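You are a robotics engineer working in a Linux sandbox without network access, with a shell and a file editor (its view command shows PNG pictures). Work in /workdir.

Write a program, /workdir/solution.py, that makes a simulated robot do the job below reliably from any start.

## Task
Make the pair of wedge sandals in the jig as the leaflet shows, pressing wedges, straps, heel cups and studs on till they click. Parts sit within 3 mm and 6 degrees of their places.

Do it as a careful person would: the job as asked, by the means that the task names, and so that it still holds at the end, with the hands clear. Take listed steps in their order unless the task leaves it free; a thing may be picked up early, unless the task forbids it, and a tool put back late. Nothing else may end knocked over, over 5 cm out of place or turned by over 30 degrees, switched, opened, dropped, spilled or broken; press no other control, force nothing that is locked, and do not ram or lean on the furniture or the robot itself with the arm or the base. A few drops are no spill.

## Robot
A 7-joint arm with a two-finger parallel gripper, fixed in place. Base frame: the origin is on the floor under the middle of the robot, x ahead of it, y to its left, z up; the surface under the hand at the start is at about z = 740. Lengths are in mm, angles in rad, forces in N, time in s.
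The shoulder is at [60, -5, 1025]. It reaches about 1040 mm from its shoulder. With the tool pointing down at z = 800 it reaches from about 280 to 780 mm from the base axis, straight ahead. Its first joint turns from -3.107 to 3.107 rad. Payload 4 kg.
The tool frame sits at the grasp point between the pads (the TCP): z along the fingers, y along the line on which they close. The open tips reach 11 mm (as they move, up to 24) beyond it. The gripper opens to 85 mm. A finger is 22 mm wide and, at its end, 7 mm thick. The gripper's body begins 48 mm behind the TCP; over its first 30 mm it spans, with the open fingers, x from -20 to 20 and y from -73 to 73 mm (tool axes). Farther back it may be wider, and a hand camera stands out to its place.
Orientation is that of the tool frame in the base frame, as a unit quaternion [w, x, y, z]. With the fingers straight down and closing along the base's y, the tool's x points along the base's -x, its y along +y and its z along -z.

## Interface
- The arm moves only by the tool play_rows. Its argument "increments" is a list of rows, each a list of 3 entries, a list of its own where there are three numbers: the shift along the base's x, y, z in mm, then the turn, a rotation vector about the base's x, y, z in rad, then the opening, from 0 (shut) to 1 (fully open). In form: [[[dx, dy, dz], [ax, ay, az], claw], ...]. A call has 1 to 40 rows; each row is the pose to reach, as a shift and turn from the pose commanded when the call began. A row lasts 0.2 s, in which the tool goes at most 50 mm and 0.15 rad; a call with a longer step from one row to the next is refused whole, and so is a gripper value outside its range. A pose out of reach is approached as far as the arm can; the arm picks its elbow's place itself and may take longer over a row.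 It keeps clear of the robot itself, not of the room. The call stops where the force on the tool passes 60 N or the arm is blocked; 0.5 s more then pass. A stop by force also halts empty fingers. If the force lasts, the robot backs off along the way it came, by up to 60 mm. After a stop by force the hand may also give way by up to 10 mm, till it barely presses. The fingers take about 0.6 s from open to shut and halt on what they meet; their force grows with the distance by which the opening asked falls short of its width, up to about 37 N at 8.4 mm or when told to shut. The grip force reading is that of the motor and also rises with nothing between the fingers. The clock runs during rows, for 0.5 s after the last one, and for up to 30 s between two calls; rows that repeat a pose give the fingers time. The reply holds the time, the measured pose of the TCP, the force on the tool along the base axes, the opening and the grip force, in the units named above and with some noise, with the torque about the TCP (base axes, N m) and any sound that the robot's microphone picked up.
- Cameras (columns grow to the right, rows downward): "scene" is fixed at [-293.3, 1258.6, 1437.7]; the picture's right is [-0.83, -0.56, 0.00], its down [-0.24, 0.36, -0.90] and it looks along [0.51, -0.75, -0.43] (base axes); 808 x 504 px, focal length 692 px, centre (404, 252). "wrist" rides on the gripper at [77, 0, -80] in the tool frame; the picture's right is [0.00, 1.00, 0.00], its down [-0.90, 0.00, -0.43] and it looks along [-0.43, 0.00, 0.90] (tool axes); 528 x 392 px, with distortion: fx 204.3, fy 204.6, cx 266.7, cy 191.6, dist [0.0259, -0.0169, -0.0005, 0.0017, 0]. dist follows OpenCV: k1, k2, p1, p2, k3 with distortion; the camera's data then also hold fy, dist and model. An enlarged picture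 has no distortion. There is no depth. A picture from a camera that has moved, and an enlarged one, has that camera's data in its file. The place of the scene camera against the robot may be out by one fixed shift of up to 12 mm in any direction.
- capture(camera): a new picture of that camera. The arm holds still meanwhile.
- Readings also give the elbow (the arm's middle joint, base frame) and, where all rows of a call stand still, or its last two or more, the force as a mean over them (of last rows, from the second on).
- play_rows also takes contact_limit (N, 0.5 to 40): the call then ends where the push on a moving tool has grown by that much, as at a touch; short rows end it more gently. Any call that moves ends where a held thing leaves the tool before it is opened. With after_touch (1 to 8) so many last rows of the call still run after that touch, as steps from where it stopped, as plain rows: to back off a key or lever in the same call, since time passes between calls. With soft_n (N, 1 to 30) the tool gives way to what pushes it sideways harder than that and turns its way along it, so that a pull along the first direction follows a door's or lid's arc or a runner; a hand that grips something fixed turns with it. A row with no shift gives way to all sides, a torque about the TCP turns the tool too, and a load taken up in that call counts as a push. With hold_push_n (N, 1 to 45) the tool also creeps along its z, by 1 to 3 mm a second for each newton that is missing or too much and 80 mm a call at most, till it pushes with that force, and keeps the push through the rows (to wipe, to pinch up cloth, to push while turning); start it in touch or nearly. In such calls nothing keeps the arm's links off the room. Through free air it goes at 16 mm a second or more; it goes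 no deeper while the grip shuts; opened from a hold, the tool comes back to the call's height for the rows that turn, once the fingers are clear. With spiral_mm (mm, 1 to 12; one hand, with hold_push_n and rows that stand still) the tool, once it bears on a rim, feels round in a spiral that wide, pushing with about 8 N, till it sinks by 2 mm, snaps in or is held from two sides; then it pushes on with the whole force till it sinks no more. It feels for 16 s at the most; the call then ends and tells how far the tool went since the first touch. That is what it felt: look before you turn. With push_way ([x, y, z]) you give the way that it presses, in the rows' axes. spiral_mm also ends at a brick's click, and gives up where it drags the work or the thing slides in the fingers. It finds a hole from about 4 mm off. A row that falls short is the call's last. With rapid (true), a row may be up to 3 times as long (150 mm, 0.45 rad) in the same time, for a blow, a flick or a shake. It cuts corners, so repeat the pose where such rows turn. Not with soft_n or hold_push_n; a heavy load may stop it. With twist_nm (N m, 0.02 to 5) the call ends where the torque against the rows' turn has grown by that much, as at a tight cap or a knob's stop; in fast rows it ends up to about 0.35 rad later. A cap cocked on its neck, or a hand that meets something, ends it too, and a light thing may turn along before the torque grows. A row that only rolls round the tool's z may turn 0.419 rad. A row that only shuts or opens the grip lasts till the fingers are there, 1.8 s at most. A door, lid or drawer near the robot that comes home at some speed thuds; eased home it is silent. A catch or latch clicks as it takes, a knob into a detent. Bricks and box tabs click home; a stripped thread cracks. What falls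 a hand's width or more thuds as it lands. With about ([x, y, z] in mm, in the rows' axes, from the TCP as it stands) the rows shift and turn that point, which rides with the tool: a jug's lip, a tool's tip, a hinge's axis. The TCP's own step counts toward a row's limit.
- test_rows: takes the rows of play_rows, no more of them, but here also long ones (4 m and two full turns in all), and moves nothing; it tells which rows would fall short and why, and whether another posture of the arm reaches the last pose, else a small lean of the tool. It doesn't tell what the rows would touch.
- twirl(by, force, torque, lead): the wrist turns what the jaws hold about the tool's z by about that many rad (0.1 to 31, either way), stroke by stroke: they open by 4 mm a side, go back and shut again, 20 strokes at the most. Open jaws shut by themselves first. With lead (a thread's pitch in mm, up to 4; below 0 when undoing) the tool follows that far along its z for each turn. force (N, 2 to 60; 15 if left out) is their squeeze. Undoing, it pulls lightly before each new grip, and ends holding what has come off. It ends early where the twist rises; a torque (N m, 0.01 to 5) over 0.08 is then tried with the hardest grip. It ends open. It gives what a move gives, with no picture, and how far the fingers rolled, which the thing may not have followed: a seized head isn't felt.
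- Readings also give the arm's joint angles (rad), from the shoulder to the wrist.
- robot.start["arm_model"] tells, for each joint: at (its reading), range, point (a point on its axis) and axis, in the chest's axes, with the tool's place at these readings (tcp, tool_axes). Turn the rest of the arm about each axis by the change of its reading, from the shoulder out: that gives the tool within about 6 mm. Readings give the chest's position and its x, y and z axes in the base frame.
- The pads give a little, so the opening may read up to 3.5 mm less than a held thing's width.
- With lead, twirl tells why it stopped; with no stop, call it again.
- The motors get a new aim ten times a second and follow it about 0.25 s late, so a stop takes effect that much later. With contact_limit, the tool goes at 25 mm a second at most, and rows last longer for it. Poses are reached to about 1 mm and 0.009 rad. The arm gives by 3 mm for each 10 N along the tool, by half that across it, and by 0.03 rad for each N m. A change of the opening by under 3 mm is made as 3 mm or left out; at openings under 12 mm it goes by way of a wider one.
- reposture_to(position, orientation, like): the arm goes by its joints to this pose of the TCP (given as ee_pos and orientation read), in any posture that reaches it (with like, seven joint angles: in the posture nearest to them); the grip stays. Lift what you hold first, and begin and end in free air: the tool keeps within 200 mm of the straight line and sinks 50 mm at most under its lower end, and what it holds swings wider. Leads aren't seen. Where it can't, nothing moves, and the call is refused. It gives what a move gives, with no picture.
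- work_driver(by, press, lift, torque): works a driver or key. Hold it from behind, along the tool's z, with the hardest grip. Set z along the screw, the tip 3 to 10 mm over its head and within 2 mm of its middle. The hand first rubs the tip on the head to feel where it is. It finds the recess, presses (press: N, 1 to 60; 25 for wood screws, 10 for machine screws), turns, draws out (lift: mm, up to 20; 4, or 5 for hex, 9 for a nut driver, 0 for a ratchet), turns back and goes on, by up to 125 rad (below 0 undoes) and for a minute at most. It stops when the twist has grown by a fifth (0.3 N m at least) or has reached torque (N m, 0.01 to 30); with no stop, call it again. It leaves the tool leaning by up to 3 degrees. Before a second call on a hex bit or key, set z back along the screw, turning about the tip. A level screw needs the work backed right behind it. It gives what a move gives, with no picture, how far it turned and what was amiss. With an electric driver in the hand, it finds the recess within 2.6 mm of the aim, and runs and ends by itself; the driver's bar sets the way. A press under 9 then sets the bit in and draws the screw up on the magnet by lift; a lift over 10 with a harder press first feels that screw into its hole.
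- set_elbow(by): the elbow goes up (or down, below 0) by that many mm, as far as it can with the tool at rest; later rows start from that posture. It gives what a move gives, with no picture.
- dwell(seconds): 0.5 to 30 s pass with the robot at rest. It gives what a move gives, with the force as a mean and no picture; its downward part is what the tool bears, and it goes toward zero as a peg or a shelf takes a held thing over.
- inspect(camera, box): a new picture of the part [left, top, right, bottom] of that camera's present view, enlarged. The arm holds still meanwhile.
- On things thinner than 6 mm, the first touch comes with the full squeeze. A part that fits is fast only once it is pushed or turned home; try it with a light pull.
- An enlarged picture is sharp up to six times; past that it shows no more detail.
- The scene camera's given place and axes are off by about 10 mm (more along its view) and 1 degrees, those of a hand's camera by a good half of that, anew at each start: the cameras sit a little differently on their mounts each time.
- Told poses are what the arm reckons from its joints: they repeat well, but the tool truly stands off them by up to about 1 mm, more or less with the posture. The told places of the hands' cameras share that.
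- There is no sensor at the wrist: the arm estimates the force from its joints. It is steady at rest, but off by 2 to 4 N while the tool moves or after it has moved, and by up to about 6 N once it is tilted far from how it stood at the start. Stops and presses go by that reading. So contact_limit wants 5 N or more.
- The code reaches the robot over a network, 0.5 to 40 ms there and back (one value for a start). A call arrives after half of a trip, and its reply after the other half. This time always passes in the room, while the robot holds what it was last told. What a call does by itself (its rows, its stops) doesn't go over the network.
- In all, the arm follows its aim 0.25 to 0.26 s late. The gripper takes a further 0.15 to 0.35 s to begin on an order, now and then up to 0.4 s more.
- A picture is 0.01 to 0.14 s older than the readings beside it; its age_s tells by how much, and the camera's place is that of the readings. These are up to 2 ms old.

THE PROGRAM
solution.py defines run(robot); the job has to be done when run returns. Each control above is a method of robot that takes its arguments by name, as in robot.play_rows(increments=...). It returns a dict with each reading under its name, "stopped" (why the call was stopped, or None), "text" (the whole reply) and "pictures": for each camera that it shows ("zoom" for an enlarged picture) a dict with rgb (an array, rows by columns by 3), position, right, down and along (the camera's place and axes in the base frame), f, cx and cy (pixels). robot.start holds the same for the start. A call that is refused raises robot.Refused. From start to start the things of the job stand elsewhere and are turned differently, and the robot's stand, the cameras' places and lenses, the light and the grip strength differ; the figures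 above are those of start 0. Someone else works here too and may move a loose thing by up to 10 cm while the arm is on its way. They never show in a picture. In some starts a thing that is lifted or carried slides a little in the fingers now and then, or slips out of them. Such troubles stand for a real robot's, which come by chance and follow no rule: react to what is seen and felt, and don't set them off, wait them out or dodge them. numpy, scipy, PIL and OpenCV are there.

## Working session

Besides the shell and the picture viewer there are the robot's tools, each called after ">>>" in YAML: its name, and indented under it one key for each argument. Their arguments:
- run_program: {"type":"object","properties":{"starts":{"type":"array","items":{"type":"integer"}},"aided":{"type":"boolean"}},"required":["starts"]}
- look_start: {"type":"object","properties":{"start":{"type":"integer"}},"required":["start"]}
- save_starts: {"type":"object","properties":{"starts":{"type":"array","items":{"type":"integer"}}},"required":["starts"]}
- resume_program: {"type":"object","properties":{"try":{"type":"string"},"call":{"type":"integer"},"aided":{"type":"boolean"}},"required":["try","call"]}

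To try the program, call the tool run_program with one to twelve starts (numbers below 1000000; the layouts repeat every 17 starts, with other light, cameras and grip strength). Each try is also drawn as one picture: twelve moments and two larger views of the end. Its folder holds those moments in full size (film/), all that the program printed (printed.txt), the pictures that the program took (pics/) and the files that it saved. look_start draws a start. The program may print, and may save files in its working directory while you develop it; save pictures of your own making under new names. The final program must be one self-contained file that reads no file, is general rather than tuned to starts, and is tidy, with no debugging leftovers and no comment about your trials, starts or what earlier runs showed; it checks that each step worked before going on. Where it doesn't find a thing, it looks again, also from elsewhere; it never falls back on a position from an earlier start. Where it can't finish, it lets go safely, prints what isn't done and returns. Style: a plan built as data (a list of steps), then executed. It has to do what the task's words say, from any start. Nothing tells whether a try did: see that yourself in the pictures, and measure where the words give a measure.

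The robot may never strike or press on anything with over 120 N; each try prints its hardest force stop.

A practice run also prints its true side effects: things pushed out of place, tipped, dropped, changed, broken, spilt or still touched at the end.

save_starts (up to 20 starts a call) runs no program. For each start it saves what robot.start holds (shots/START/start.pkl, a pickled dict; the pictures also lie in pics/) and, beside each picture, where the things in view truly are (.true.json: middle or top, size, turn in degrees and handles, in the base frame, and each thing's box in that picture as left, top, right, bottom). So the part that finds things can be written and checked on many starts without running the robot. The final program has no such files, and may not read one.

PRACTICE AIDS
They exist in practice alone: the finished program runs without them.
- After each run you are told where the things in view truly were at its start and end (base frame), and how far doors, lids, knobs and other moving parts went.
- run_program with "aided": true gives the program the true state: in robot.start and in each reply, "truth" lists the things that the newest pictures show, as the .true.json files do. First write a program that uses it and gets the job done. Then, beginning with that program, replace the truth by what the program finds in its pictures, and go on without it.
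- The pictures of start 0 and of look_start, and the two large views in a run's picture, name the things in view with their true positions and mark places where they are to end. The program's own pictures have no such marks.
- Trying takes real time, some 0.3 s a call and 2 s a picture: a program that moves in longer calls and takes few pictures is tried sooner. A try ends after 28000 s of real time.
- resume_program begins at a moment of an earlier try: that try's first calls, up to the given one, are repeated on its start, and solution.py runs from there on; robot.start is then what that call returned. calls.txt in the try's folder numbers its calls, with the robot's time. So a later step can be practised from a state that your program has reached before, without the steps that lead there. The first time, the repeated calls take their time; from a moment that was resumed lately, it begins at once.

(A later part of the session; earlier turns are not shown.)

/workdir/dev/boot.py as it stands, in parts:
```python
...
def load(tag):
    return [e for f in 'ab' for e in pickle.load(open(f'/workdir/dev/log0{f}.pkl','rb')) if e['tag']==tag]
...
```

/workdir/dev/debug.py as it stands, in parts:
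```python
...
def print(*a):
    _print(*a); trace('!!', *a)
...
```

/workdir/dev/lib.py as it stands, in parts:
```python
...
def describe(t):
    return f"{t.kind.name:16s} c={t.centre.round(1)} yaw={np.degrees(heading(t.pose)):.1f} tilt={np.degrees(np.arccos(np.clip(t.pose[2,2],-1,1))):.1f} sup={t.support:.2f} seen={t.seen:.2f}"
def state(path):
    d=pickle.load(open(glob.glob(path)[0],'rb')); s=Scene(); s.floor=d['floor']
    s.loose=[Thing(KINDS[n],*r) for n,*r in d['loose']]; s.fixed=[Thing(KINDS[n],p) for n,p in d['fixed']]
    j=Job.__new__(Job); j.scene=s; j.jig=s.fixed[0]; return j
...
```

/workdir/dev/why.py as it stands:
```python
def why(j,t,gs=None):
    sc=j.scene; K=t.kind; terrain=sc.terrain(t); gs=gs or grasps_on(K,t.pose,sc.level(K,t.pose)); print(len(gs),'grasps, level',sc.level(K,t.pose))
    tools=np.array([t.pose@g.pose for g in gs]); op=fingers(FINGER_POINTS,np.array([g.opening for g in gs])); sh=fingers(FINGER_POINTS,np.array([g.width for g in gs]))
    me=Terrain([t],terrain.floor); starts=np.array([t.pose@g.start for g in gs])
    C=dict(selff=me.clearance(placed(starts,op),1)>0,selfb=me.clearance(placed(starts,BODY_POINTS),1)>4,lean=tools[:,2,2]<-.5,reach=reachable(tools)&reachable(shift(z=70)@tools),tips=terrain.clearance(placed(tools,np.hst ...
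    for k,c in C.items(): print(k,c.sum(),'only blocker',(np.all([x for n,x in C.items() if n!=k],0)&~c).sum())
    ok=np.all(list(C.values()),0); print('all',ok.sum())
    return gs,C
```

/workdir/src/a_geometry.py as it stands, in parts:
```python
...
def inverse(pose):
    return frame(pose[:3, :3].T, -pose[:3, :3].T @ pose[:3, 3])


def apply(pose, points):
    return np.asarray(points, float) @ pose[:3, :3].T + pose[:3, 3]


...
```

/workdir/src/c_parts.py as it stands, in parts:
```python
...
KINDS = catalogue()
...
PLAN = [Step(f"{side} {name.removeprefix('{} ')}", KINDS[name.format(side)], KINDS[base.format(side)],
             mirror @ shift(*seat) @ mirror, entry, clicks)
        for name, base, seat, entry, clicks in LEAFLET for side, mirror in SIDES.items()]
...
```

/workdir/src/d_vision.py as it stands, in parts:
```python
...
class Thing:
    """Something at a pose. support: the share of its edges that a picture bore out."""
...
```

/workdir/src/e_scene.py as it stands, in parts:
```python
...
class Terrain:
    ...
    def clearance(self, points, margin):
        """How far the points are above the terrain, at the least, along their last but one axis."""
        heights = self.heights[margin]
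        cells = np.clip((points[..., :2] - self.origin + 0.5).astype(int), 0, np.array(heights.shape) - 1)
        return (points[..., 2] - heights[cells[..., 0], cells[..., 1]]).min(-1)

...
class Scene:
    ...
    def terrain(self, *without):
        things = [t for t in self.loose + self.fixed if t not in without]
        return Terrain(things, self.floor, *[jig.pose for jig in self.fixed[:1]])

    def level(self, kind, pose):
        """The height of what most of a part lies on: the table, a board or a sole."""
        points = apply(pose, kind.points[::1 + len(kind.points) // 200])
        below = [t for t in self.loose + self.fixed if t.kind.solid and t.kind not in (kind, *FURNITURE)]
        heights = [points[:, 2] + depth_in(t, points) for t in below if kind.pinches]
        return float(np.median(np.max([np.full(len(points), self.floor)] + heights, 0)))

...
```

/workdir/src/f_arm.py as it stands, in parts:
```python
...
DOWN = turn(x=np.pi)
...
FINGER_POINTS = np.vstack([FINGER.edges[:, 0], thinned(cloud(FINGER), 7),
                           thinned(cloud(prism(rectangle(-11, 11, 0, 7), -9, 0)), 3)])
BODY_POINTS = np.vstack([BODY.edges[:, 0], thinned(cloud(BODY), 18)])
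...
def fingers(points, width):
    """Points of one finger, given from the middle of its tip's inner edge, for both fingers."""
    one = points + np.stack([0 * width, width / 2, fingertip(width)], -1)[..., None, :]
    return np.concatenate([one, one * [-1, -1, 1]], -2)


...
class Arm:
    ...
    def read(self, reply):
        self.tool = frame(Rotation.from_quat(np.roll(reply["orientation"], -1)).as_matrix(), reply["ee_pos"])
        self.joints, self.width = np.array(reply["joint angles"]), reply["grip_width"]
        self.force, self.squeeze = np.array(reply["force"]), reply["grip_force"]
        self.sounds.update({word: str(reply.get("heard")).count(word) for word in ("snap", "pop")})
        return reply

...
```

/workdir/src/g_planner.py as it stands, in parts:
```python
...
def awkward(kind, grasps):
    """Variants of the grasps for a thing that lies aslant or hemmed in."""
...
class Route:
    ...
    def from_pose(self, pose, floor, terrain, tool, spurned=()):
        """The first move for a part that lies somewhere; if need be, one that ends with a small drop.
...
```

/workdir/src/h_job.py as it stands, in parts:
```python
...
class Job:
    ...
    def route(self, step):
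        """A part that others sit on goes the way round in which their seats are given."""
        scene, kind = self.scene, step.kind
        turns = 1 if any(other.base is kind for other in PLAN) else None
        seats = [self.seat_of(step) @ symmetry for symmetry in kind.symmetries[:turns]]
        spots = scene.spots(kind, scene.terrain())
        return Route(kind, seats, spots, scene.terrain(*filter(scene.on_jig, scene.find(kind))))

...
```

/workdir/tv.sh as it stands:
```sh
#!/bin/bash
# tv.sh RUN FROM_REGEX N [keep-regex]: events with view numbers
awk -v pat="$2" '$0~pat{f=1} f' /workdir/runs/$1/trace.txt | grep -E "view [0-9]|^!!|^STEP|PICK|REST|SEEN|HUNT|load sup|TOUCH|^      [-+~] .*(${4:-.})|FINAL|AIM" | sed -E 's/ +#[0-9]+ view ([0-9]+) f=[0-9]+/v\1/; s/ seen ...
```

```bash
cd /workdir; awk '/^STEP 12/{p=1} p' runs/046_start62/trace.txt | cut -c1-200 | head -120
```

```text
STEP 12 left heel cup call=524 t=1004 cpu=237
   #525 1009.0s play[6] d=[213.9  45.9 -62.7]  p=[636.8, 34.6, 837.1] F=[0.5, -0.3, 0.4] w=65.9/0   
   #526 view 140 f=464
      + heel cup         c=[626.1  37.1 761.4] yaw=-102.1 tilt=0.0 sup=0.82 seen=1.00
      - heel cup         c=[626.5  37.  760.7] yaw=-102.2 tilt=0.2 sup=0.79 seen=1.00
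   #527 1014.2s play[18] d=[-55.9  -1.6  42.8]  p=[580.7, 32.6, 880.8] F=[1.9, -2.3, 0.9] w=65.9/0 q=[-0.2  0.6 -0.7  2.   1.5  0.8  0.5]  
   #528 view 141 f=886
   #529 1020.0s play[18] d=[ 55.6   1.9 -42.7]  p=[637.2, 34.8, 837.6] F=[0.3, -1.3, -0.6] w=65.9/0 q=[-0.2  0.9 -0.6  1.3  0.6  1.1 -0.6]  
  PICK heel cup         c=[626.1  37.1 761.4] yaw=-102.1 tilt=0.0 sup=0.82 seen=1.00 w=55.6 lean=0 goal=[636.73  34.83 778.21]
   #530 1021.1s play[3] d=[ -0.1   0.  -24.2]  p=[636.8, 35.0, 813.9] F=[1.2, -0.8, 1.4] w=65.9/0   
   #531 view 142 f=901
   #532 1023.4s play[8] d=[ -0.   -0.  -35.5] {'contact_limit': 6} p=[637.4, 34.7, 777.8] F=[-0.4, -2.2, 0.4] w=65.9/0   
   #533 1025.0s play[1] d=[0. 0. 0.]  p=[637.3, 34.6, 778.6] F=[-0.5, -2.2, 0.4] w=52.4/12   
   #534 1026.4s play[4] d=[ 0.  0. 25.]  p=[636.9, 35.1, 803.6] F=[1.6, -1.2, -0.6] w=52.4/12   
   #535 1030.4s play[17] d=[-264.6   74.8   81.2]  p=[372.2, 109.6, 883.9] F=[0.2, -0.4, 1.1] w=66.8/0 q=[-0.3  0.4 -0.9  2.1  0.5  0.8 -0.8]  
!! left heel cup: INJECTED: the held thing left the tool
   #536 1031.1s play[1] d=[0. 0. 0.]  p=[372.4, 110.0, 884.2] F=[0.4, -0.8, 1.1] w=66.8/0   
   #537 1032.2s play[3] d=[ 0.   0.  26.2]  p=[372.5, 109.4, 910.1] F=[0.7, -2.1, 0.2] w=66.8/0   
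   #538 1033.7s play[4] d=[-55.  -17.3  -6. ]  p=[317.5, 92.2, 904.4] F=[2.2, -0.7, 0.4] w=70.0/0   
   #539 view 143 f=757
  SEEN [ 1.77 -4.96 -7.83] [-11.    -4.29   5.16] mis=12.5 sup=0.29
   #540 1037.1s play[4] d=[-4.5  7.4 81.8]  p=[312.6, 100.0, 986.1] F=[-0.1, -2.2, -0.5] w=70.0/0   
   #541 view 144 f=337
      HUNT heel cup 17s ['heel cup         c=[382.4 110.2 821.9] yaw=-133.5 tilt=88.3 sup=0.89 seen=0.96']
      + heel cup         c=[382.4 110.2 821.9] yaw=-133.5 tilt=88.3 sup=0.89 seen=0.96
   #542 1057.3s play[11] d=[ 69.2  11.6 -37. ]  p=[382.1, 111.4, 949.1] F=[0.5, -0.7, -1.0] w=70.0/0 q=[-0.2  0.6 -1.1  1.8  0.7  1.5  0.2]  
   #543 view 145 f=484
   #544 1063.8s play[9] d=[-28.8  -1.1 -49.3]  p=[353.6, 110.3, 899.8] F=[0.1, -3.2, -0.1] w=19.6/0 q=[ 0.4  0.7 -1.   2.3  1.2  1.5  0.1]  
   #545 view 146 f=433
  PICK heel cup         c=[383.9 110.1 822.2] yaw=-133.5 tilt=88.2 sup=0.83 seen=1.00 w=9.5 lean=45 goal=[353.52 109.82 839.38]
   #546 1066.9s play[2] d=[  0.2  -0.5 -12.8]  p=[352.8, 109.8, 887.0] F=[0.6, -3.2, 0.7] w=19.6/0   
   #547 view 147 f=783
   #548 1069.8s play[11] d=[  0.1   0.  -47.6] {'contact_limit': 6} p=[353.7, 109.4, 839.7] F=[0.2, -1.4, -0.9] w=19.6/0   
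   #549 1071.4s play[1] d=[0. 0. 0.]  p=[353.8, 109.8, 841.6] F=[-1.0, -1.5, 2.7] w=6.9/45   
   #550 1072.7s play[4] d=[ 0.  0. 25.]  p=[353.8, 109.9, 864.2] F=[-1.7, -2.5, -4.4] w=6.9/45   
   #551 1077.5s play[21] d=[121.8 241.9 -38.4]  p=[475.1, 351.2, 825.9] F=[0.7, 0.3, 0.5] w=6.9/45 q=[-0.1  1.4 -1.3  1.2  0.6  1.3  1.5]  
   #552 1078.4s play[2] d=[  0.1   0.1 -24.4]  p=[475.0, 351.4, 801.2] F=[0.2, -1.2, 1.0] w=6.9/45   
   #553 view 148 f=746
      load sup=0.70 moved [ 0.95  2.17 -2.35] [-2.7 -0.3  0.7]
  REST [484.08 375.51 740.41] [   0.    0. -120.] price=7.8 goal=[475.42 351.07 781.63]
   #554 1081.1s play[2] d=[-0.1 -0.6 -7.7]  p=[475.0, 351.0, 793.9] F=[0.7, -1.9, 0.2] w=6.9/45   
   #555 1083.3s play[8] d=[  0.1   0.  -16.1] {'contact_limit': 6} p=[475.3, 351.2, 782.3] F=[1.0, -1.6, 1.4] w=6.9/45  stopped in row 8: the force on the tool changed by as much a 
   #556 1084.6s play[1] d=[0. 0. 0.]  p=[475.3, 351.2, 782.4] F=[1.1, -1.8, 0.7] w=20.0/0   
   #557 1086.1s play[5] d=[ 0.   0.  45.7]  p=[475.4, 350.7, 827.7] F=[0.4, -0.9, -1.2] w=20.0/0   
   #558 1092.3s play[21] d=[ 8.3 19.6  5.9]  p=[484.0, 371.2, 834.5] F=[2.3, -2.0, 0.1] w=65.9/0 q=[ 0.5  0.8 -0.3  1.3  0.2  1.  -1.3]  
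   #559 1093.2s play[2] d=[2.  3.9 3.8]  p=[485.5, 374.4, 837.9] F=[1.0, -1.7, 0.4] w=65.9/0   
   #560 view 149 f=456
   #561 1098.9s play[21] d=[-37.2   2.3  36.1]  p=[448.2, 376.7, 874.0] F=[1.5, -2.6, -1.8] w=65.9/0 q=[ 0.7  0.8 -0.6  1.6  1.1  1.2  0.5]  
   #562 1100.2s play[4] d=[-5.  10.1  9.8]  p=[443.7, 387.6, 883.5] F=[1.7, -1.9, -1.4] w=65.9/0   
   #563 view 150 f=1050
   #564 1106.4s play[21] d=[ 35.2 -16.6 -46.7]  p=[479.2, 370.1, 837.4] F=[1.1, -2.6, 0.4] w=65.9/0 q=[ 0.6  0.8 -0.3  1.4  0.4  1.  -1.2]  
   #565 1107.5s play[3] d=[6.3 4.4 0.1]  p=[485.3, 375.0, 837.4] F=[-0.9, -1.9, -0.6] w=65.9/0   
  PICK heel cup         c=[475.3 379.6 760.7] yaw=-116.1 tilt=0.1 sup=0.83 seen=1.00 w=55.6 lean=0 goal=[485.05 374.79 777.56]
   #566 1108.6s play[3] d=[ -0.1  -0.  -24.2]  p=[484.5, 374.9, 812.4] F=[0.7, -0.2, 1.8] w=65.9/0   
   #567 view 151 f=901
   #568 1110.9s play[8] d=[  0.1  -0.  -35.4] {'contact_limit': 6} p=[484.8, 374.2, 777.3] F=[-0.3, -2.0, 0.7] w=65.9/0   
   #569 1112.6s play[1] d=[0. 0. 0.]  p=[485.1, 374.9, 778.3] F=[0.1, -1.9, 2.4] w=52.4/12   
   #570 1113.9s play[4] d=[ 0.  0. 25.]  p=[485.0, 374.9, 802.2] F=[-0.5, -0.9, -1.7] w=52.4/12   
   #571 1118.5s play[20] d=[-113.2 -264.9   57.2]  p=[371.5, 110.1, 859.5] F=[0.9, -1.9, 0.4] w=52.4/12 q=[-0.   0.4 -0.5  2.1  0.3  0.7 -0.6]  
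   #572 view 152 f=672
      load sup=0.79 moved [-0.79 -0.15  0.2 ] [ 0.  -0.8  0.3]
   #573 1119.8s play[3] d=[  0.3  -0.1 -11.7]  p=[371.8, 110.3, 848.0] F=[0.5, -1.8, 1.6] w=52.4/12   
   #574 view 153 f=586
      load sup=0.78 moved [-0.03  0.02 -0.01] [-0.  -0.1 -0.1]
      levelfit left wedge sup=0.12 seen=0.22 off=1.2
      base [0. 0. 0.] [0. 0. 0.]
   #575 1121.2s play[4] d=[ 0.  -0.1 -3. ]  p=[371.8, 109.5, 845.2] F=[0.9, -1.7, 0.2] w=52.4/12   
  AIMED goal=[372.01 109.79 832.02] off [-0.21 -0.29 13.18] [ 0.09 -0.03 -0.14]
   #576 1124.5s play[14] d=[  0.    0.1 -16. ] {'contact_limit': 6} p=[371.9, 109.4, 829.0] F=[2.2, -1.5, 0.4] w=52.4/12   
   #577 1126.0s play[5] d=[0. 0. 0.] {'hold_push_n': 8.0, 'push_way': [0, 0, -1]} p=[372.3, 109.8, 819.2] F=[0.5, -2.4, 1.3] w=52.4/12   
   #578 1127.1s play[1] d=[0. 0. 0.]  p=[372.3, 109.8, 819.2] F=[0.5, -2.6, 1.5] w=65.9/0   
   #579 1128.6s play[5] d=[ 0.   0.  48.1]  p=[372.1, 109.6, 867.5] F=[0.2, -1.8, -0.2] w=65.9/0   
   #580 view 154 f=778
  SEEN [0. 0. 0.] [0. 0. 0.] mis=0.0 sup=0.00
   #581 1132.2s play[8] d=[-73.2  19.1  57.1]  p=[299.0, 128.5, 924.1] F=[1.2, -0.9, 0.9] w=65.9/0 q=[ 0.1 -0.1 -0.4  2.4  0.   0.5 -1.4]  
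   #582 view 155 f=778
  SEEN [0. 0. 0.] [0. 0. 0.] mis=0.0 sup=0.00
   #583 1136.2s play[10] d=[ -9.2 -46.5  -7.5]  p=[289.9, 82.3, 917.3] F=[-0.1, -1.5, -0.6] w=65.9/0 q=[ 0.2 -0.2 -0.1  2.5 -0.1  0.5  0.1]  
   #584 view 156 f=917
  SEEN [0. 0. 0.] [0. 0. 0.] mis=0.0 sup=0.00
   #585 1140.2s play[10] d=[ 38.8 -27.1   8.3]  p=[328.7, 55.2, 925.5] F=[-0.1, -2.6, 2.7] w=65.9/0 q=[ 0.4 -0.1  0.3  2.5 -0.1  0.5  1.5]  
   #586 view 157 f=807
  SEEN [ 0.63 -1.95  0.58] [-0.6   2.6   4.84] mis=3.0 sup=0.08
!! left heel cup: the part is not home
   #587 1142.5s play[2] d=[ 0.  0. 10.]  p=[328.3, 55.3, 935.0] F=[0.4, -1.6, 0.6] w=65.9/0   
   #588 1145.1s play[10] d=[-11.1  37.1 -30.8]  p=[317.1, 92.1, 903.9] F=[1.6, -1.7, 1.0] w=70.0/0 q=[ 0.5  0.1  0.2  2.3 -0.   0.8  0. ]  
   #589 view 158 f=752
  SEEN [0. 0. 0.] [0. 0. 0.] mis=0.0 sup=0.00
   #590 1147.8s play[4] d=[-6.   5.3 81.8]  p=[311.7, 97.6, 986.6] F=[0.5, -3.5, -1.2] w=70.0/0   
   #591 view 159 f=337
      HUNT heel cup 23s ['heel cup         c=[410.3 109.8 822.3] yaw=-143.9 tilt=82.6 sup=0.72 seen=0.83']
      + heel cup         c=[410.3 109.8 822.3] yaw=-143.9 tilt=82.6 sup=0.72 seen=0.83
   #592 1173.1s play[5] d=[ 29.2  25.  -58.1]  p=[340.7, 122.7, 928.1] F=[0.5, -2.2, -0.1] w=70.0/0   
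   #593 view 160 f=433
      - heel cup         c=[410.3 109.8 822.3] yaw=-143.9 tilt=82.6 sup=0.00 seen=0.83
   #594 1177.5s play[13] d=[ 56.7 -10.  178.6]  p=[397.2, 112.8, 1106.7] F=[1.9, -0.5, -0.2] w=70.0/0 q=[ 0.   0.2 -0.4  1.5  0.1  1.6  1.5]  
   #595 view 161 f=337
      + heel cup         c=[393.2 203.1 771.9] yaw=-130.3 tilt=2.0 sup=0.55 seen=1.00
   #596 1184.8s play[19] d=[ -44.7  172.2 -246.1]  p=[353.1, 284.9, 860.6] F=[1.0, -3.3, -0.4] w=70.0/0 q=[ 1.1  0.8  0.2  1.5  0.2  1.4 -1.5]  
   #597 view 162 f=441
   #598 1188.2s play[8] d=[ -26.  -154.4   68.4]  p=[326.1, 130.4, 928.8] F=[1.5, -0.9, -0.9] w=70.0/0 q=[ 0.7  0.1  0.3  2.2 -0.   0.7 -1.6]  
   #599 view 163 f=337
      HUNT heel cup 35s []
   #600 1219.9s play[6] d=[ 62.7  -4.  178. ]  p=[389.3, 126.5, 1107.3] F=[-1.0, -2.8, -0.1] w=70.0/0   
   #601 view 164 f=337
      HUNT heel cup 28s []
   #602 1253.1s play[13] d=[ 362.8 -263.3 -269.5]  p=[752.5, -137.4, 837.4] F=[1.6, -1.6, 0.9] w=65.9/0 q=[-0.1  1.1  0.5  0.9 -0.7  1.2 -2. ]  
   #603 view 165 f=394
   #604 1256.1s play[6] d=[-52.1   7.8  41.6]  p=[699.5, -128.9, 879.5] F=[-0.1, -0.5, 0.3] w=65.9/0   
   #605 view 166 f=940
   #606 1258.9s play[6] d=[ 52.8  -7.4 -42. ]  p=[752.5, -136.0, 837.0] F=[1.9, -0.4, 1.4] w=65.9/0   
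  PICK heel cup         c=[ 746.  -141.1  760.9] yaw=-55.3 tilt=0.2 sup=0.88 seen=1.00 w=55.6 lean=13 goal=[ 752.8  -136.46  777.45]
   #607 1260.0s play[3] d=[  0.1  -0.1 -21.7]  p=[752.6, -136.7, 815.6] F=[1.7, -0.7, 1.4] w=65.9/0   
   #608 view 167 f=819
   #609 1262.5s play[9] d=[  0.   0. -38.] {'contact_limit': 6} p=[752.7, -136.6, 776.9] F=[0.8, -0.3, 0.7] w=65.9/0   
   #610 1263.6s play[1] d=[0. 0. 0.]  p=[752.7, -136.7, 777.4] F=[0.6, -0.4, 0.5] w=52.8/10   
   #611 1264.9s play[4] d=[ 0.  0. 25.]  p=[752.6, -136.7, 802.7] F=[0.7, -0.5, -0.8] w=52.8/11   
   #612 1269.7s play[21] d=[-268.7 -239.6   -6.6]  p=[484.6, -376.4, 795.4] F=[1.1, -1.9, 0.5] w=51.9/14 q=[-0.6  0.9  0.4  1.5 -0.7  0.9 -1.3]  
   #613 1270.5s play[1] d=[-0.1  0.1  0.1]  p=[484.2, -376.3, 795.9] F=[1.0, -1.8, 0.2] w=51.9/14   
   #614 view 168 f=619
```

```bash
cd /workdir; python3 dev/show.py 046_start62 143 144 145 146 147 152 153 154 155 -n; cat dev/show.py
```

```text
# show.py RUN i j k ... : logged views with their fits
exec(open('/workdir/dev/lib.py').read())
import argparse; p=argparse.ArgumentParser(); p.add_argument('run'); p.add_argument('i',nargs='*',type=int); p.add_argument('-c',type=int,default=3); p.add_argument('-s',type=float,default=1); p.add_argument('-n',action='store_true'); a=p.parse_args()
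L=pickle.load(open(glob.glob(f'/workdir/runs/{a.run}*/log.pkl')[0],'rb')); ims=[]
for i in a.i or range(len(L)):
    e=L[i]; v=View(e['pic'],e['tool']@e['mount'],e['fingers'].astype(float),e['blue'])
    im=draw(v,e['pic']['rgb'],[] if a.n else [Thing(KINDS[n],p,s) for n,p,s in e['fits']],a.s); cv2.putText(im,str(i),(3,14),0,.5,(0,255,255)); ims.append(im)
mont(ims,'/workdir/tmp/a.png',a.c)
```

View /workdir/tmp/a.png

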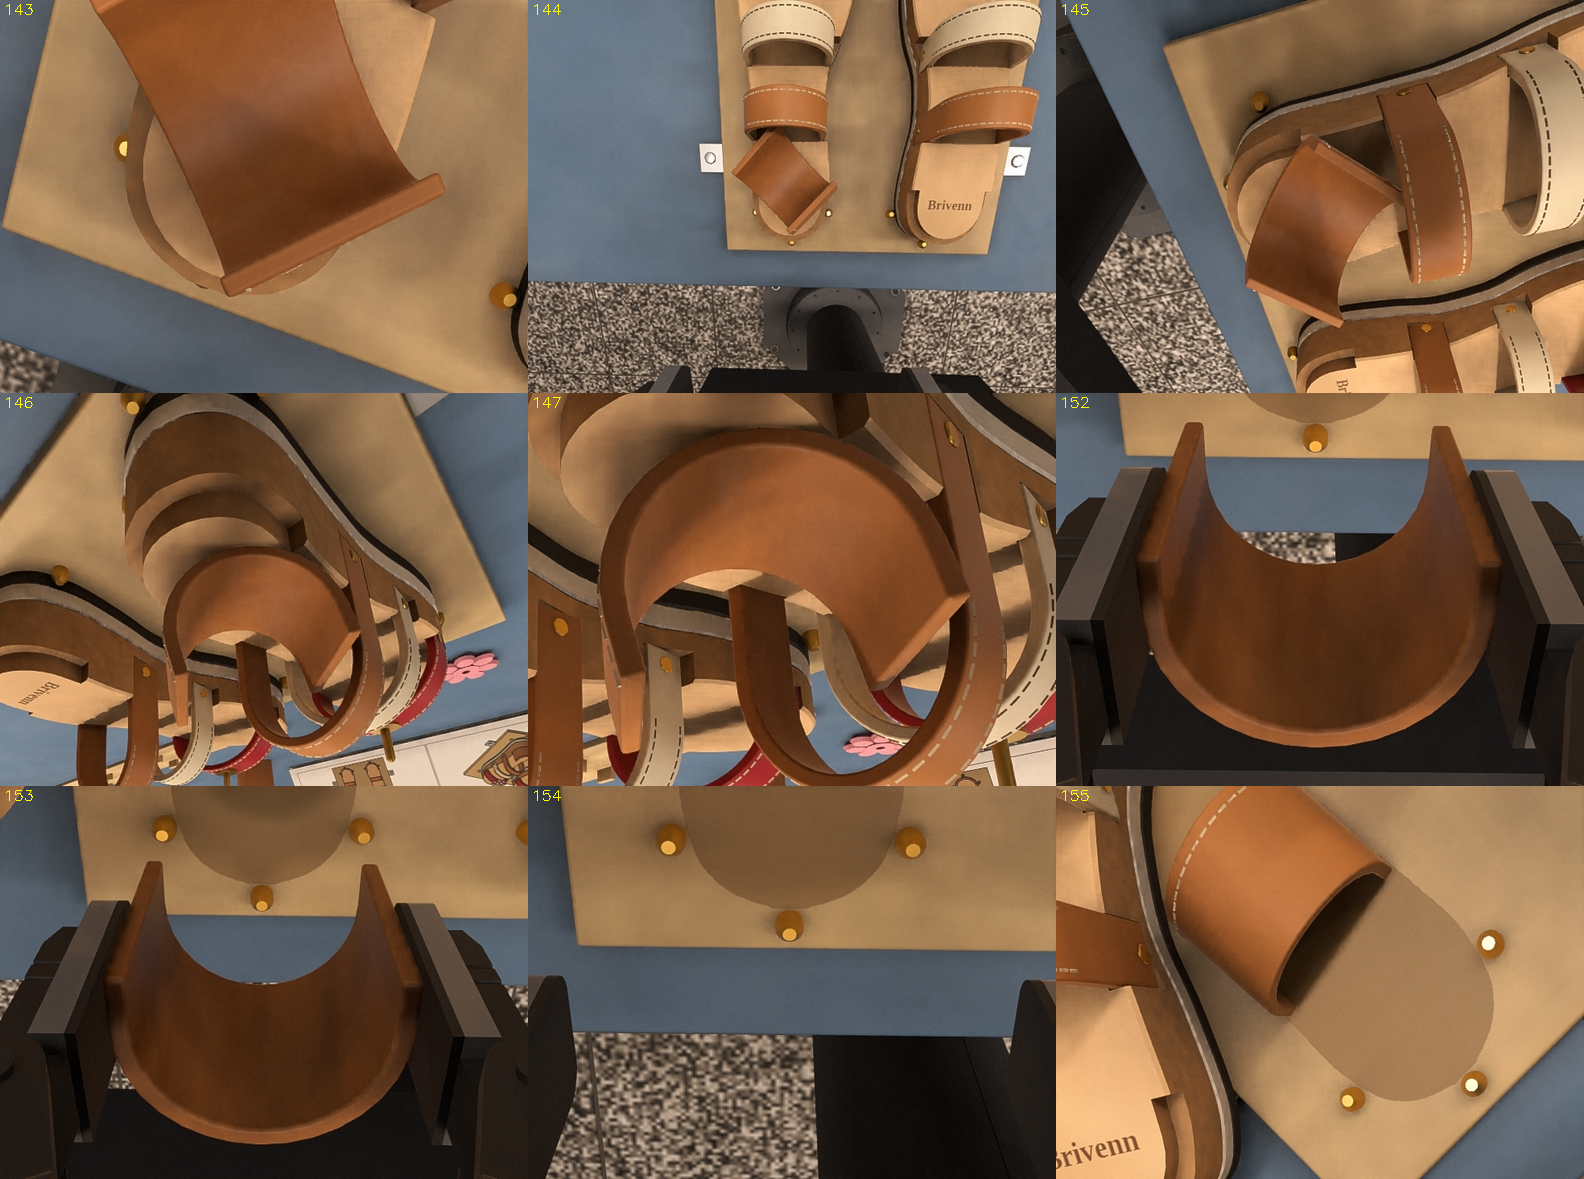

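```bash
cd /workdir; ./tv.sh 046_start57 '^STEP 18' 40 stud; grep -n -B10 -A4 '!! left narrow strap: INJ' runs/046_start56/trace.txt | cut -c1-200
```

```text
STEP 18 left stud call=698 t=1288 cpu=262
v179  PICK stud c=[650 417 745] yaw=-6.5 tilt=0.0 sup=0.90 w=14.9 lean=13
v180 !! left stud: INJECTED: the held thing left the tool
v181  SEEN [0. 0. 0.] [0. 0. 0.] mis=0.0 sup=0.00
v182  + stud c=[391 486 756] yaw=14.3 tilt=0.0 sup=0.78
v183 v184  PICK stud c=[429 656 745] yaw=2.7 tilt=0.0 sup=0.75 w=14.9 lean=13
v185 v186  load sup=0.67 moved [-0.1 0.37 0.19] [-0.2 0.3 2.6]
v187  load sup=0.68 moved [ 0.04 -0.01 -0.01] [-0.7 -0. 2.9]
v188  load sup=0.68 moved [ 0.04 0.01 -0.06] [ 0.1 -0. -0.8]
 AIMED
v189  SEEN [0.03 0.89 2.21] [-0.22 0.25 -3.79] mis=2.4 sup=0.88
v190  SEEN [0.23 0.68 1.42] [-0.36 0.31 0.55] mis=1.6 sup=0.91
STEP 19 right stud call=745 t=1366 cpu=276
v191 v192 v193 v194 v195 v196 v197 v198 v199 v200 !! right stud: the stud can't be taken
v201 v202 v203 v204 v205 v206 v207 v208 v209 v210 v211 !! right stud: the stud can't be taken
v212  SEEN [0. 0. 0.] [0. 0. 0.] mis=0.0 sup=0.00
v213 v214 v215 v216 v217 v218 v219 v220 v221 v222 v223 !! right stud: the stud can't be taken
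v224 v225 v226 v227 v228 v229 v230 v231 v232 v233 v234 !! right stud: the stud can't be taken
v235 v236 v237 v238 v239 v240 v241 v242 v243 v244 v245 !! right stud: the stud can't be taken
v246 v247 v248 v249 v250 v251 v252 v253 v254 v255 v256 !! right stud: the stud can't be taken
v257 v258 v259 v260 v261 v262 v263 v264 v265 v266 v267 !! right stud: the stud can't be taken
v268  SEEN [0. 0. 0.] [0. 0. 0.] mis=0.0 sup=0.00
v269 v270 v271 v272 v273 v274 v275 v276 v277 v278 v279 !! right stud: the stud can't be taken
!! Stopped: the right stud would not go on
!! Not done: right stud
427-   #303 565.4s play[20] d=[-483.9  332.   -72.1]  p=[-4.7, 660.5, 822.2] F=[1.1, -0.5, -2.1] w=69.8/0 q=[ 1.1  1.6 -1.5  0.6  0.6  1.5  1.6]  
428-   #304 view 83 f=384
429-  PICK narrow strap     c=[ -7.  660.  748.8] yaw=95.0 tilt=90.1 sup=0.95 seen=1.00 w=59.7 lean=52 goal=[ -5.14 660.17 761.19]
430-   #305 568.8s play[3] d=[ -0.9  -0.5 -31.9]  p=[-5.4, 659.8, 789.8] F=[0.5, 0.1, -0.9] w=69.8/0   
431-   #306 view 84 f=707
432-   #307 572.1s play[12] d=[  0.1   0.1 -35.5] {'contact_limit': 6} p=[-4.6, 660.6, 758.8] F=[0.3, -0.4, 0.3] w=69.8/0  stopped in row 12: the force on the tool changed by as much  
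433-   #308 573.0s play[2] d=[-0.1 -0.1  2.3]  p=[-5.4, 660.2, 760.9] F=[0.3, -0.5, -0.4] w=69.8/0   
434-   #309 575.1s play[1] d=[0. 0. 0.]  p=[-5.4, 660.2, 761.0] F=[0.4, -0.5, -0.3] w=60.1/25   
435-   #310 576.4s play[4] d=[ 0.  0. 25.]  p=[-4.7, 660.5, 785.9] F=[0.7, -0.5, -2.4] w=60.1/25   
436-   #311 579.1s play[6] d=[ 39.2 -50.1  55. ]  p=[34.7, 610.3, 840.7] F=[1.2, 0.5, -0.3] w=74.1/0   {'heard': 'thud'}
437:!! left narrow strap: INJECTED: the held thing left the tool
438-   #312 580.3s play[1] d=[0. 0. 0.]  p=[34.7, 610.3, 840.8] F=[1.3, 0.5, -0.6] w=69.8/0   
439-   #313 582.0s play[6] d=[ 0.   0.  69.5]  p=[34.0, 610.3, 910.6] F=[0.0, -0.2, -0.4] w=69.8/0   
440-   #314 586.5s play[19] d=[-22.9 -52.6  74.1]  p=[11.5, 557.2, 985.2] F=[0.2, 0.7, -1.0] w=69.8/0 q=[ 1.3  0.7 -0.8  1.3  0.5  1.3 -1.2]  
441-   #315 view 85 f=330
--
463-   #333 632.4s play[11] d=[  0.3 -10.3  17.3]  p=[600.9, 144.9, 822.0] F=[2.7, -0.4, 0.8] w=69.8/0 q=[-0.7  1.4 -1.3  1.4  0.5  0.9  1.3]  
464-   #334 view 90 f=380
465-  PICK narrow strap     c=[600.6 148.3 748.6] yaw=0.4 tilt=90.0 sup=0.88 seen=1.00 w=59.7 lean=52 goal=[600.56 146.6  761.15]
466-   #335 636.1s play[3] d=[  0.1   1.1 -32.2]  p=[600.1, 146.9, 790.2] F=[3.4, -0.3, 1.5] w=69.8/0   
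467-   #336 view 91 f=707
468-   #337 639.6s play[12] d=[  0.1  -0.1 -35.3] {'contact_limit': 6} p=[601.1, 146.3, 759.0] F=[2.0, 0.4, 1.6] w=69.8/0  stopped in row 12: the force on the tool changed by as much  
469-   #338 640.5s play[2] d=[-0.1  0.1  2.3]  p=[599.9, 145.9, 760.9] F=[3.6, -0.1, 0.5] w=69.8/0   
470-   #339 642.2s play[1] d=[0. 0. 0.]  p=[601.0, 146.3, 760.8] F=[3.6, -0.7, 0.8] w=60.1/24   
471-   #340 643.5s play[4] d=[ 0.  0. 25.]  p=[600.3, 146.4, 785.8] F=[3.1, -0.3, -1.3] w=60.1/25   
472-   #341 647.8s play[17] d=[-0.1 13.5 56.1]  p=[600.7, 159.8, 843.1] F=[0.4, 0.7, -0.2] w=74.1/0 q=[ 0.3  1.1 -0.6  1.   1.   1.7  0.6]  {'heard': 'thud, thud'}
473:!! left narrow strap: INJECTED: the held thing left the tool
474-   #342 649.0s play[1] d=[0. 0. 0.]  p=[600.7, 159.5, 842.1] F=[0.9, 1.0, -0.2] w=69.8/0   {'heard': 'thud'}
475-   #343 650.8s play[6] d=[ 0.   0.  68.2]  p=[599.8, 160.4, 910.6] F=[0.4, 0.9, -0.5] w=69.8/0   
476-   #344 653.3s play[9] d=[-50.7 -44.4  73.4]  p=[549.7, 115.6, 983.6] F=[0.0, 0.0, 0.4] w=69.8/0 q=[-0.3  0.6 -0.9  1.5  0.5  1.2  0.1]  
477-   #345 view 92 f=330
```

```bash
cd /workdir; python3 dev/show.py 046_start57 182 191 192 194 196 199
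```

```text
(no output)
```

View /workdir/tmp/a.png

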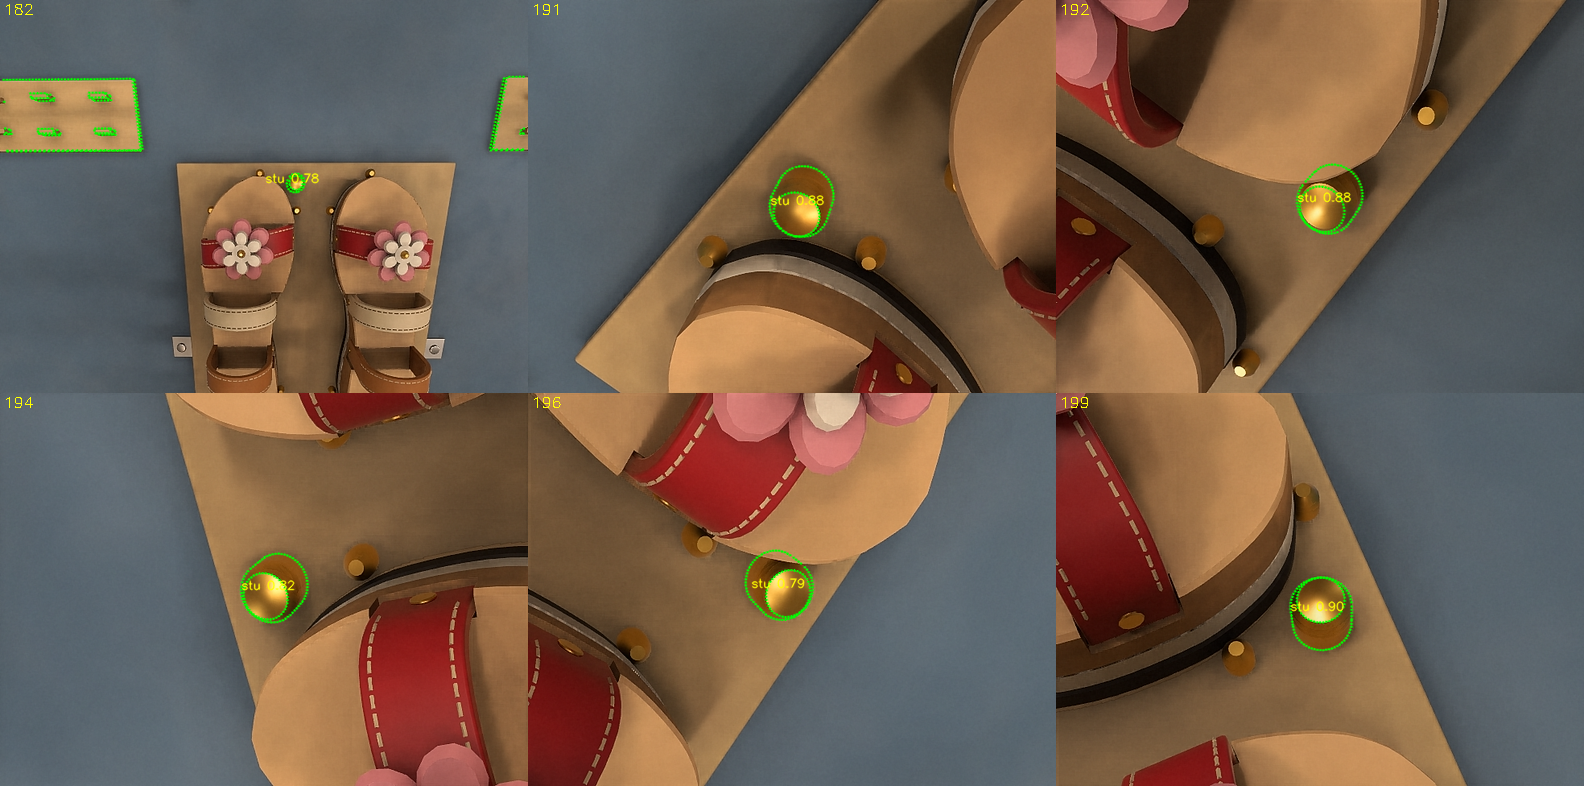

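```bash
cd /workdir; cat > dev/t52.py <<'EOF'
exec(open('/workdir/dev/lib.py').read()); exec(open('/workdir/dev/why.py').read())
j=state('runs/046_start57/state_19.pkl'); sc=j.scene; K=KINDS['stud']; e=pickle.load(open('runs/046_start57/log.pkl','rb'))[199]
t=[Thing(K,p,s) for n,p,s in e['fits'] if n=='stud'][0]; sc.loose=[x for x in sc.loose if x.kind is not K]+[t]; print(describe(t),apply(inverse(j.jig.pose),t.centre)); r=j.route(PLAN[19]); gs,C=why(j,t)
why(j,t,awkward(K,gs))
t0=time.time(); m=r.from_pose(t.pose,sc.level(K,t.pose),sc.terrain(t),DOWN); print(time.time()-t0,m.price,m.seats,m.grasp and (m.grasp.width,inverse(j.jig.pose)@t.pose@m.grasp.pose,m.goal))
terr=sc.terrain(t)
for g in gs[::2]:
    T=t.pose@g.pose; print((inverse(j.jig.pose)@T)[:3,1:3].T.ravel(), terr.clearance(apply(T,fingers(FINGER_POINTS,g.width+5)),1).round(1), terr.clearance(apply(T,BODY_POINTS),8).round(1))
EOF
python3 dev/t52.py
```

```text
stud             c=[391.9 486.6 756.2] yaw=-2.7 tilt=0.0 sup=0.90 seen=1.00 [-16.96 112.85   6.46]
132 grasps, level 749.7110552269163
selff 132 only blocker 0
selfb 120 only blocker 0
lean 132 only blocker 0
reach 82 only blocker 0
tips 0 only blocker 5
body 25 only blocker 0
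all 0
264 grasps, level 749.7110552269163
selff 262 only blocker 0
selfb 252 only blocker 0
lean 264 only blocker 0
reach 164 only blocker 0
tips 0 only blocker 10
body 50 only blocker 0
all 0
0.38399219512939453 inf False None
[ 0.74  0.67 -0.   -0.   -0.   -1.  ] -31.8 -18.0
[ 0.74  0.67 -0.   -0.15  0.17 -0.97] -33.8 -15.5
[ 0.74  0.67 -0.    0.15 -0.17 -0.97] -33.8 -16.7
[ 0.74  0.67 -0.   -0.29  0.32 -0.9 ] -33.8 -26.9
[ 0.74  0.67 -0.    0.29 -0.32 -0.9 ] -33.8 1.1
[ 0.74  0.67 -0.   -0.41  0.46 -0.79] -33.8 -45.1
[ 0.74  0.67 -0.    0.41 -0.46 -0.79] -33.8 27.3
[ 0.74  0.67 -0.   -0.48  0.52 -0.71] -33.8 -50.1
[ 0.74  0.67 -0.    0.48 -0.52 -0.71] -33.8 12.6
[ 0.74  0.67 -0.   -0.53  0.58 -0.62] -33.9 -62.1
[ 0.74  0.67 -0.    0.53 -0.58 -0.62] -33.9 -2.1
[ 0.31  0.95  0.   -0.    0.   -1.  ] -31.8 -18.0
[ 0.31  0.95  0.   -0.21  0.07 -0.97] -31.5 -8.3
[ 0.31  0.95  0.    0.21 -0.07 -0.97] -33.8 -23.9
[ 0.31  0.95  0.   -0.42  0.13 -0.9 ] -31.5 -26.9
[ 0.31  0.95  0.    0.42 -0.13 -0.9 ] -34.0 -20.8
[ 0.31  0.95  0.   -0.59  0.19 -0.79] -32.6 -45.1
[ 0.31  0.95  0.    0.59 -0.19 -0.79] -43.1 -22.5
[ 0.31  0.95  0.   -0.67  0.22 -0.71] -32.6 -50.1
[ 0.31  0.95  0.    0.67 -0.22 -0.71] -45.5 -24.7
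[ 0.31  0.95  0.   -0.75  0.24 -0.62] -32.6 -62.1
[ 0.31  0.95  0.    0.75 -0.24 -0.62] -45.3 -14.6
[-0.21  0.98  0.   -0.    0.   -1.  ] -31.8 7.9
[-0.21  0.98  0.   -0.22 -0.05 -0.97] -29.8 -2.0
[-0.21  0.98  0.    0.22  0.05 -0.97] -32.6 -15.5
[-0.21  0.98  0.   -0.43 -0.09 -0.9 ] -27.5 -15.8
[-0.21  0.98  0.    0.43  0.09 -0.9 ] -40.7 -31.2
[-0.21  0.98  0.   -0.6  -0.13 -0.79] -24.9 -33.4
[-0.21  0.98  0.    0.6   0.13 -0.79] -56.7 -41.1
[-0.21  0.98  0.   -0.69 -0.15 -0.71] -23.6 -40.4
[-0.21  0.98  0.    0.69  0.15 -0.71] -65.1 -48.0
[-0.21  0.98  0.   -0.77 -0.17 -0.62] -22.5 -48.1
[-0.21  0.98  0.    0.77  0.17 -0.62] -72.0 -51.6
[-0.67  0.74  0.   -0.    0.   -1.  ] -4.4 -8.0
[-0.67  0.74  0.   -0.17 -0.15 -0.97] -27.7 -2.0
[-0.67  0.74  0.    0.17  0.15 -0.97] -12.2 -22.3
[-0.67  0.74  0.   -0.32 -0.29 -0.9 ] -24.6 -5.7
[-0.67  0.74  0.    0.32  0.29 -0.9 ] -22.1 -35.1
[-0.67  0.74  0.   -0.46 -0.41 -0.79] -21.3 2.1
[-0.67  0.74  0.    0.46  0.41 -0.79] -37.2 -57.0
[-0.67  0.74  0.   -0.52 -0.48 -0.71] -18.4 1.5
[-0.67  0.74  0.    0.52  0.48 -0.71] -46.0 -71.7
[-0.67  0.74  0.   -0.58 -0.53 -0.62] -16.9 -0.6
[-0.67  0.74  0.    0.58  0.53 -0.62] -62.3 -87.0
[-0.95  0.31  0.   -0.   -0.   -1.  ] -31.8 -8.0
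[-0.95  0.31  0.   -0.07 -0.21 -0.97] -30.1 5.7
[-0.95  0.31  0.    0.07  0.21 -0.97] -33.8 -19.8
[-0.95  0.31  0.   -0.13 -0.42 -0.9 ] -28.7 27.8
[-0.95  0.31  0.    0.13  0.42 -0.9 ] -28.0 -41.7
[-0.95  0.31  0.   -0.19 -0.59 -0.79] -27.1 43.7
[-0.95  0.31  0.    0.19  0.59 -0.79] -40.6 -66.0
[-0.95  0.31  0.   -0.22 -0.67 -0.71] -26.1 42.3
[-0.95  0.31  0.    0.22  0.67 -0.71] -57.2 -85.0
[-0.95  0.31  0.   -0.24 -0.75 -0.62] -25.2 25.6
[-0.95  0.31  0.    0.24  0.75 -0.62] -66.3 -101.4
[-0.98 -0.21  0.   -0.   -0.   -1.  ] -31.8 -1.4
[-0.98 -0.21  0.    0.05 -0.22 -0.97] -32.1 34.0
[-0.98 -0.21  0.   -0.05  0.22 -0.97] -38.3 -23.7
[-0.98 -0.21  0.    0.09 -0.43 -0.9 ] -32.6 46.0
[-0.98 -0.21  0.   -0.09  0.43 -0.9 ] -43.2 -31.0
[-0.98 -0.21  0.    0.13 -0.6  -0.79] -33.8 53.8
[-0.98 -0.21  0.   -0.13  0.6  -0.79] -49.4 -47.6
[-0.98 -0.21  0.    0.15 -0.69 -0.71] -33.8 42.3
[-0.98 -0.21  0.   -0.15  0.69 -0.71] -58.0 -66.2
[-0.98 -0.21  0.    0.17 -0.77 -0.62] -33.9 14.5
[-0.98 -0.21  0.   -0.17  0.77 -0.62] -63.6 -85.1
```

```bash
cd /workdir; ls -d runs/0{29,3,4}*_start* | wc -l; for r in runs/0{29,33,34,36,37,42,43,44,45,46}_start*; do grep -h "left the tool\|slipped\|not seen in the hand" $r/printed.txt | grep -v INJECTED | sed -E 's/^(left|right) //; s/: stopped.*/ DROP/; s/: the .* not seen in the hand/ unseen/'; done | sort | uniq -c; echo; for r in runs/0{29,33,34,36,37,42,43,44,45,46}_start*; do echo -n "${r#runs/}:$(grep -c 'stopped in row.*left the tool' $r/printed.txt) "; done; echo; ls -d runs/0{29,33,34,36,37,42,43,44,45,46}_start* | wc -l
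```

```text
82
      2 heel cup DROP
      5 heel cup unseen
     14 instep strap DROP
      5 large flower DROP
      5 midsole DROP
     11 narrow strap DROP
      1 narrow strap unseen
      1 narrow strap: the part slipped out
      5 outsole DROP
      4 small flower DROP
      1 stud DROP
     23 toe strap DROP
      1 toe strap unseen
      7 wedge DROP
      1 wedge unseen
      1 wedge: the part slipped out

029_start1:1 029_start2:1 029_start3:2 029_start4:0 033_start2:0 033_start5:0 033_start6:2 033_start7:1 034_start10:1 034_start11:3 034_start12:2 034_start14:1 034_start15:0 034_start16:1 034_start8:1 034_start9:0 036_start10:1 036_start11:1 036_start22:2 036_start30:3 037_start10:0 037_start17:1 037_start18:1 037_start19:2 037_start20:0 037_start21:2 037_start23:1 037_start24:1 042_start18:6 042_start20:2 042_start21:3 042_start25:3 042_start26:0 042_start27:0 042_start28:2 042_start29:2 043_start31:0 043_start32:1 043_start33:1 043_start34:2 043_start35:0 043_start36:1 043_start37:3 043_start38:1 044_start39:0 044_start40:1 044_start41:0 044_start42:1 044_start43:1 044_start44:1 044_start45:0 044_start46:4 045_start47:1 045_start48:2 045_start49:0 045_start50:0 045_start51:0 045_start52:0 045_start53:0 045_start54:0 046_start55:2 046_start56:0 046_start57:0 046_start58:2 046_start59:0 046_start60:0 046_start61:3 046_start62:1 
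68
```

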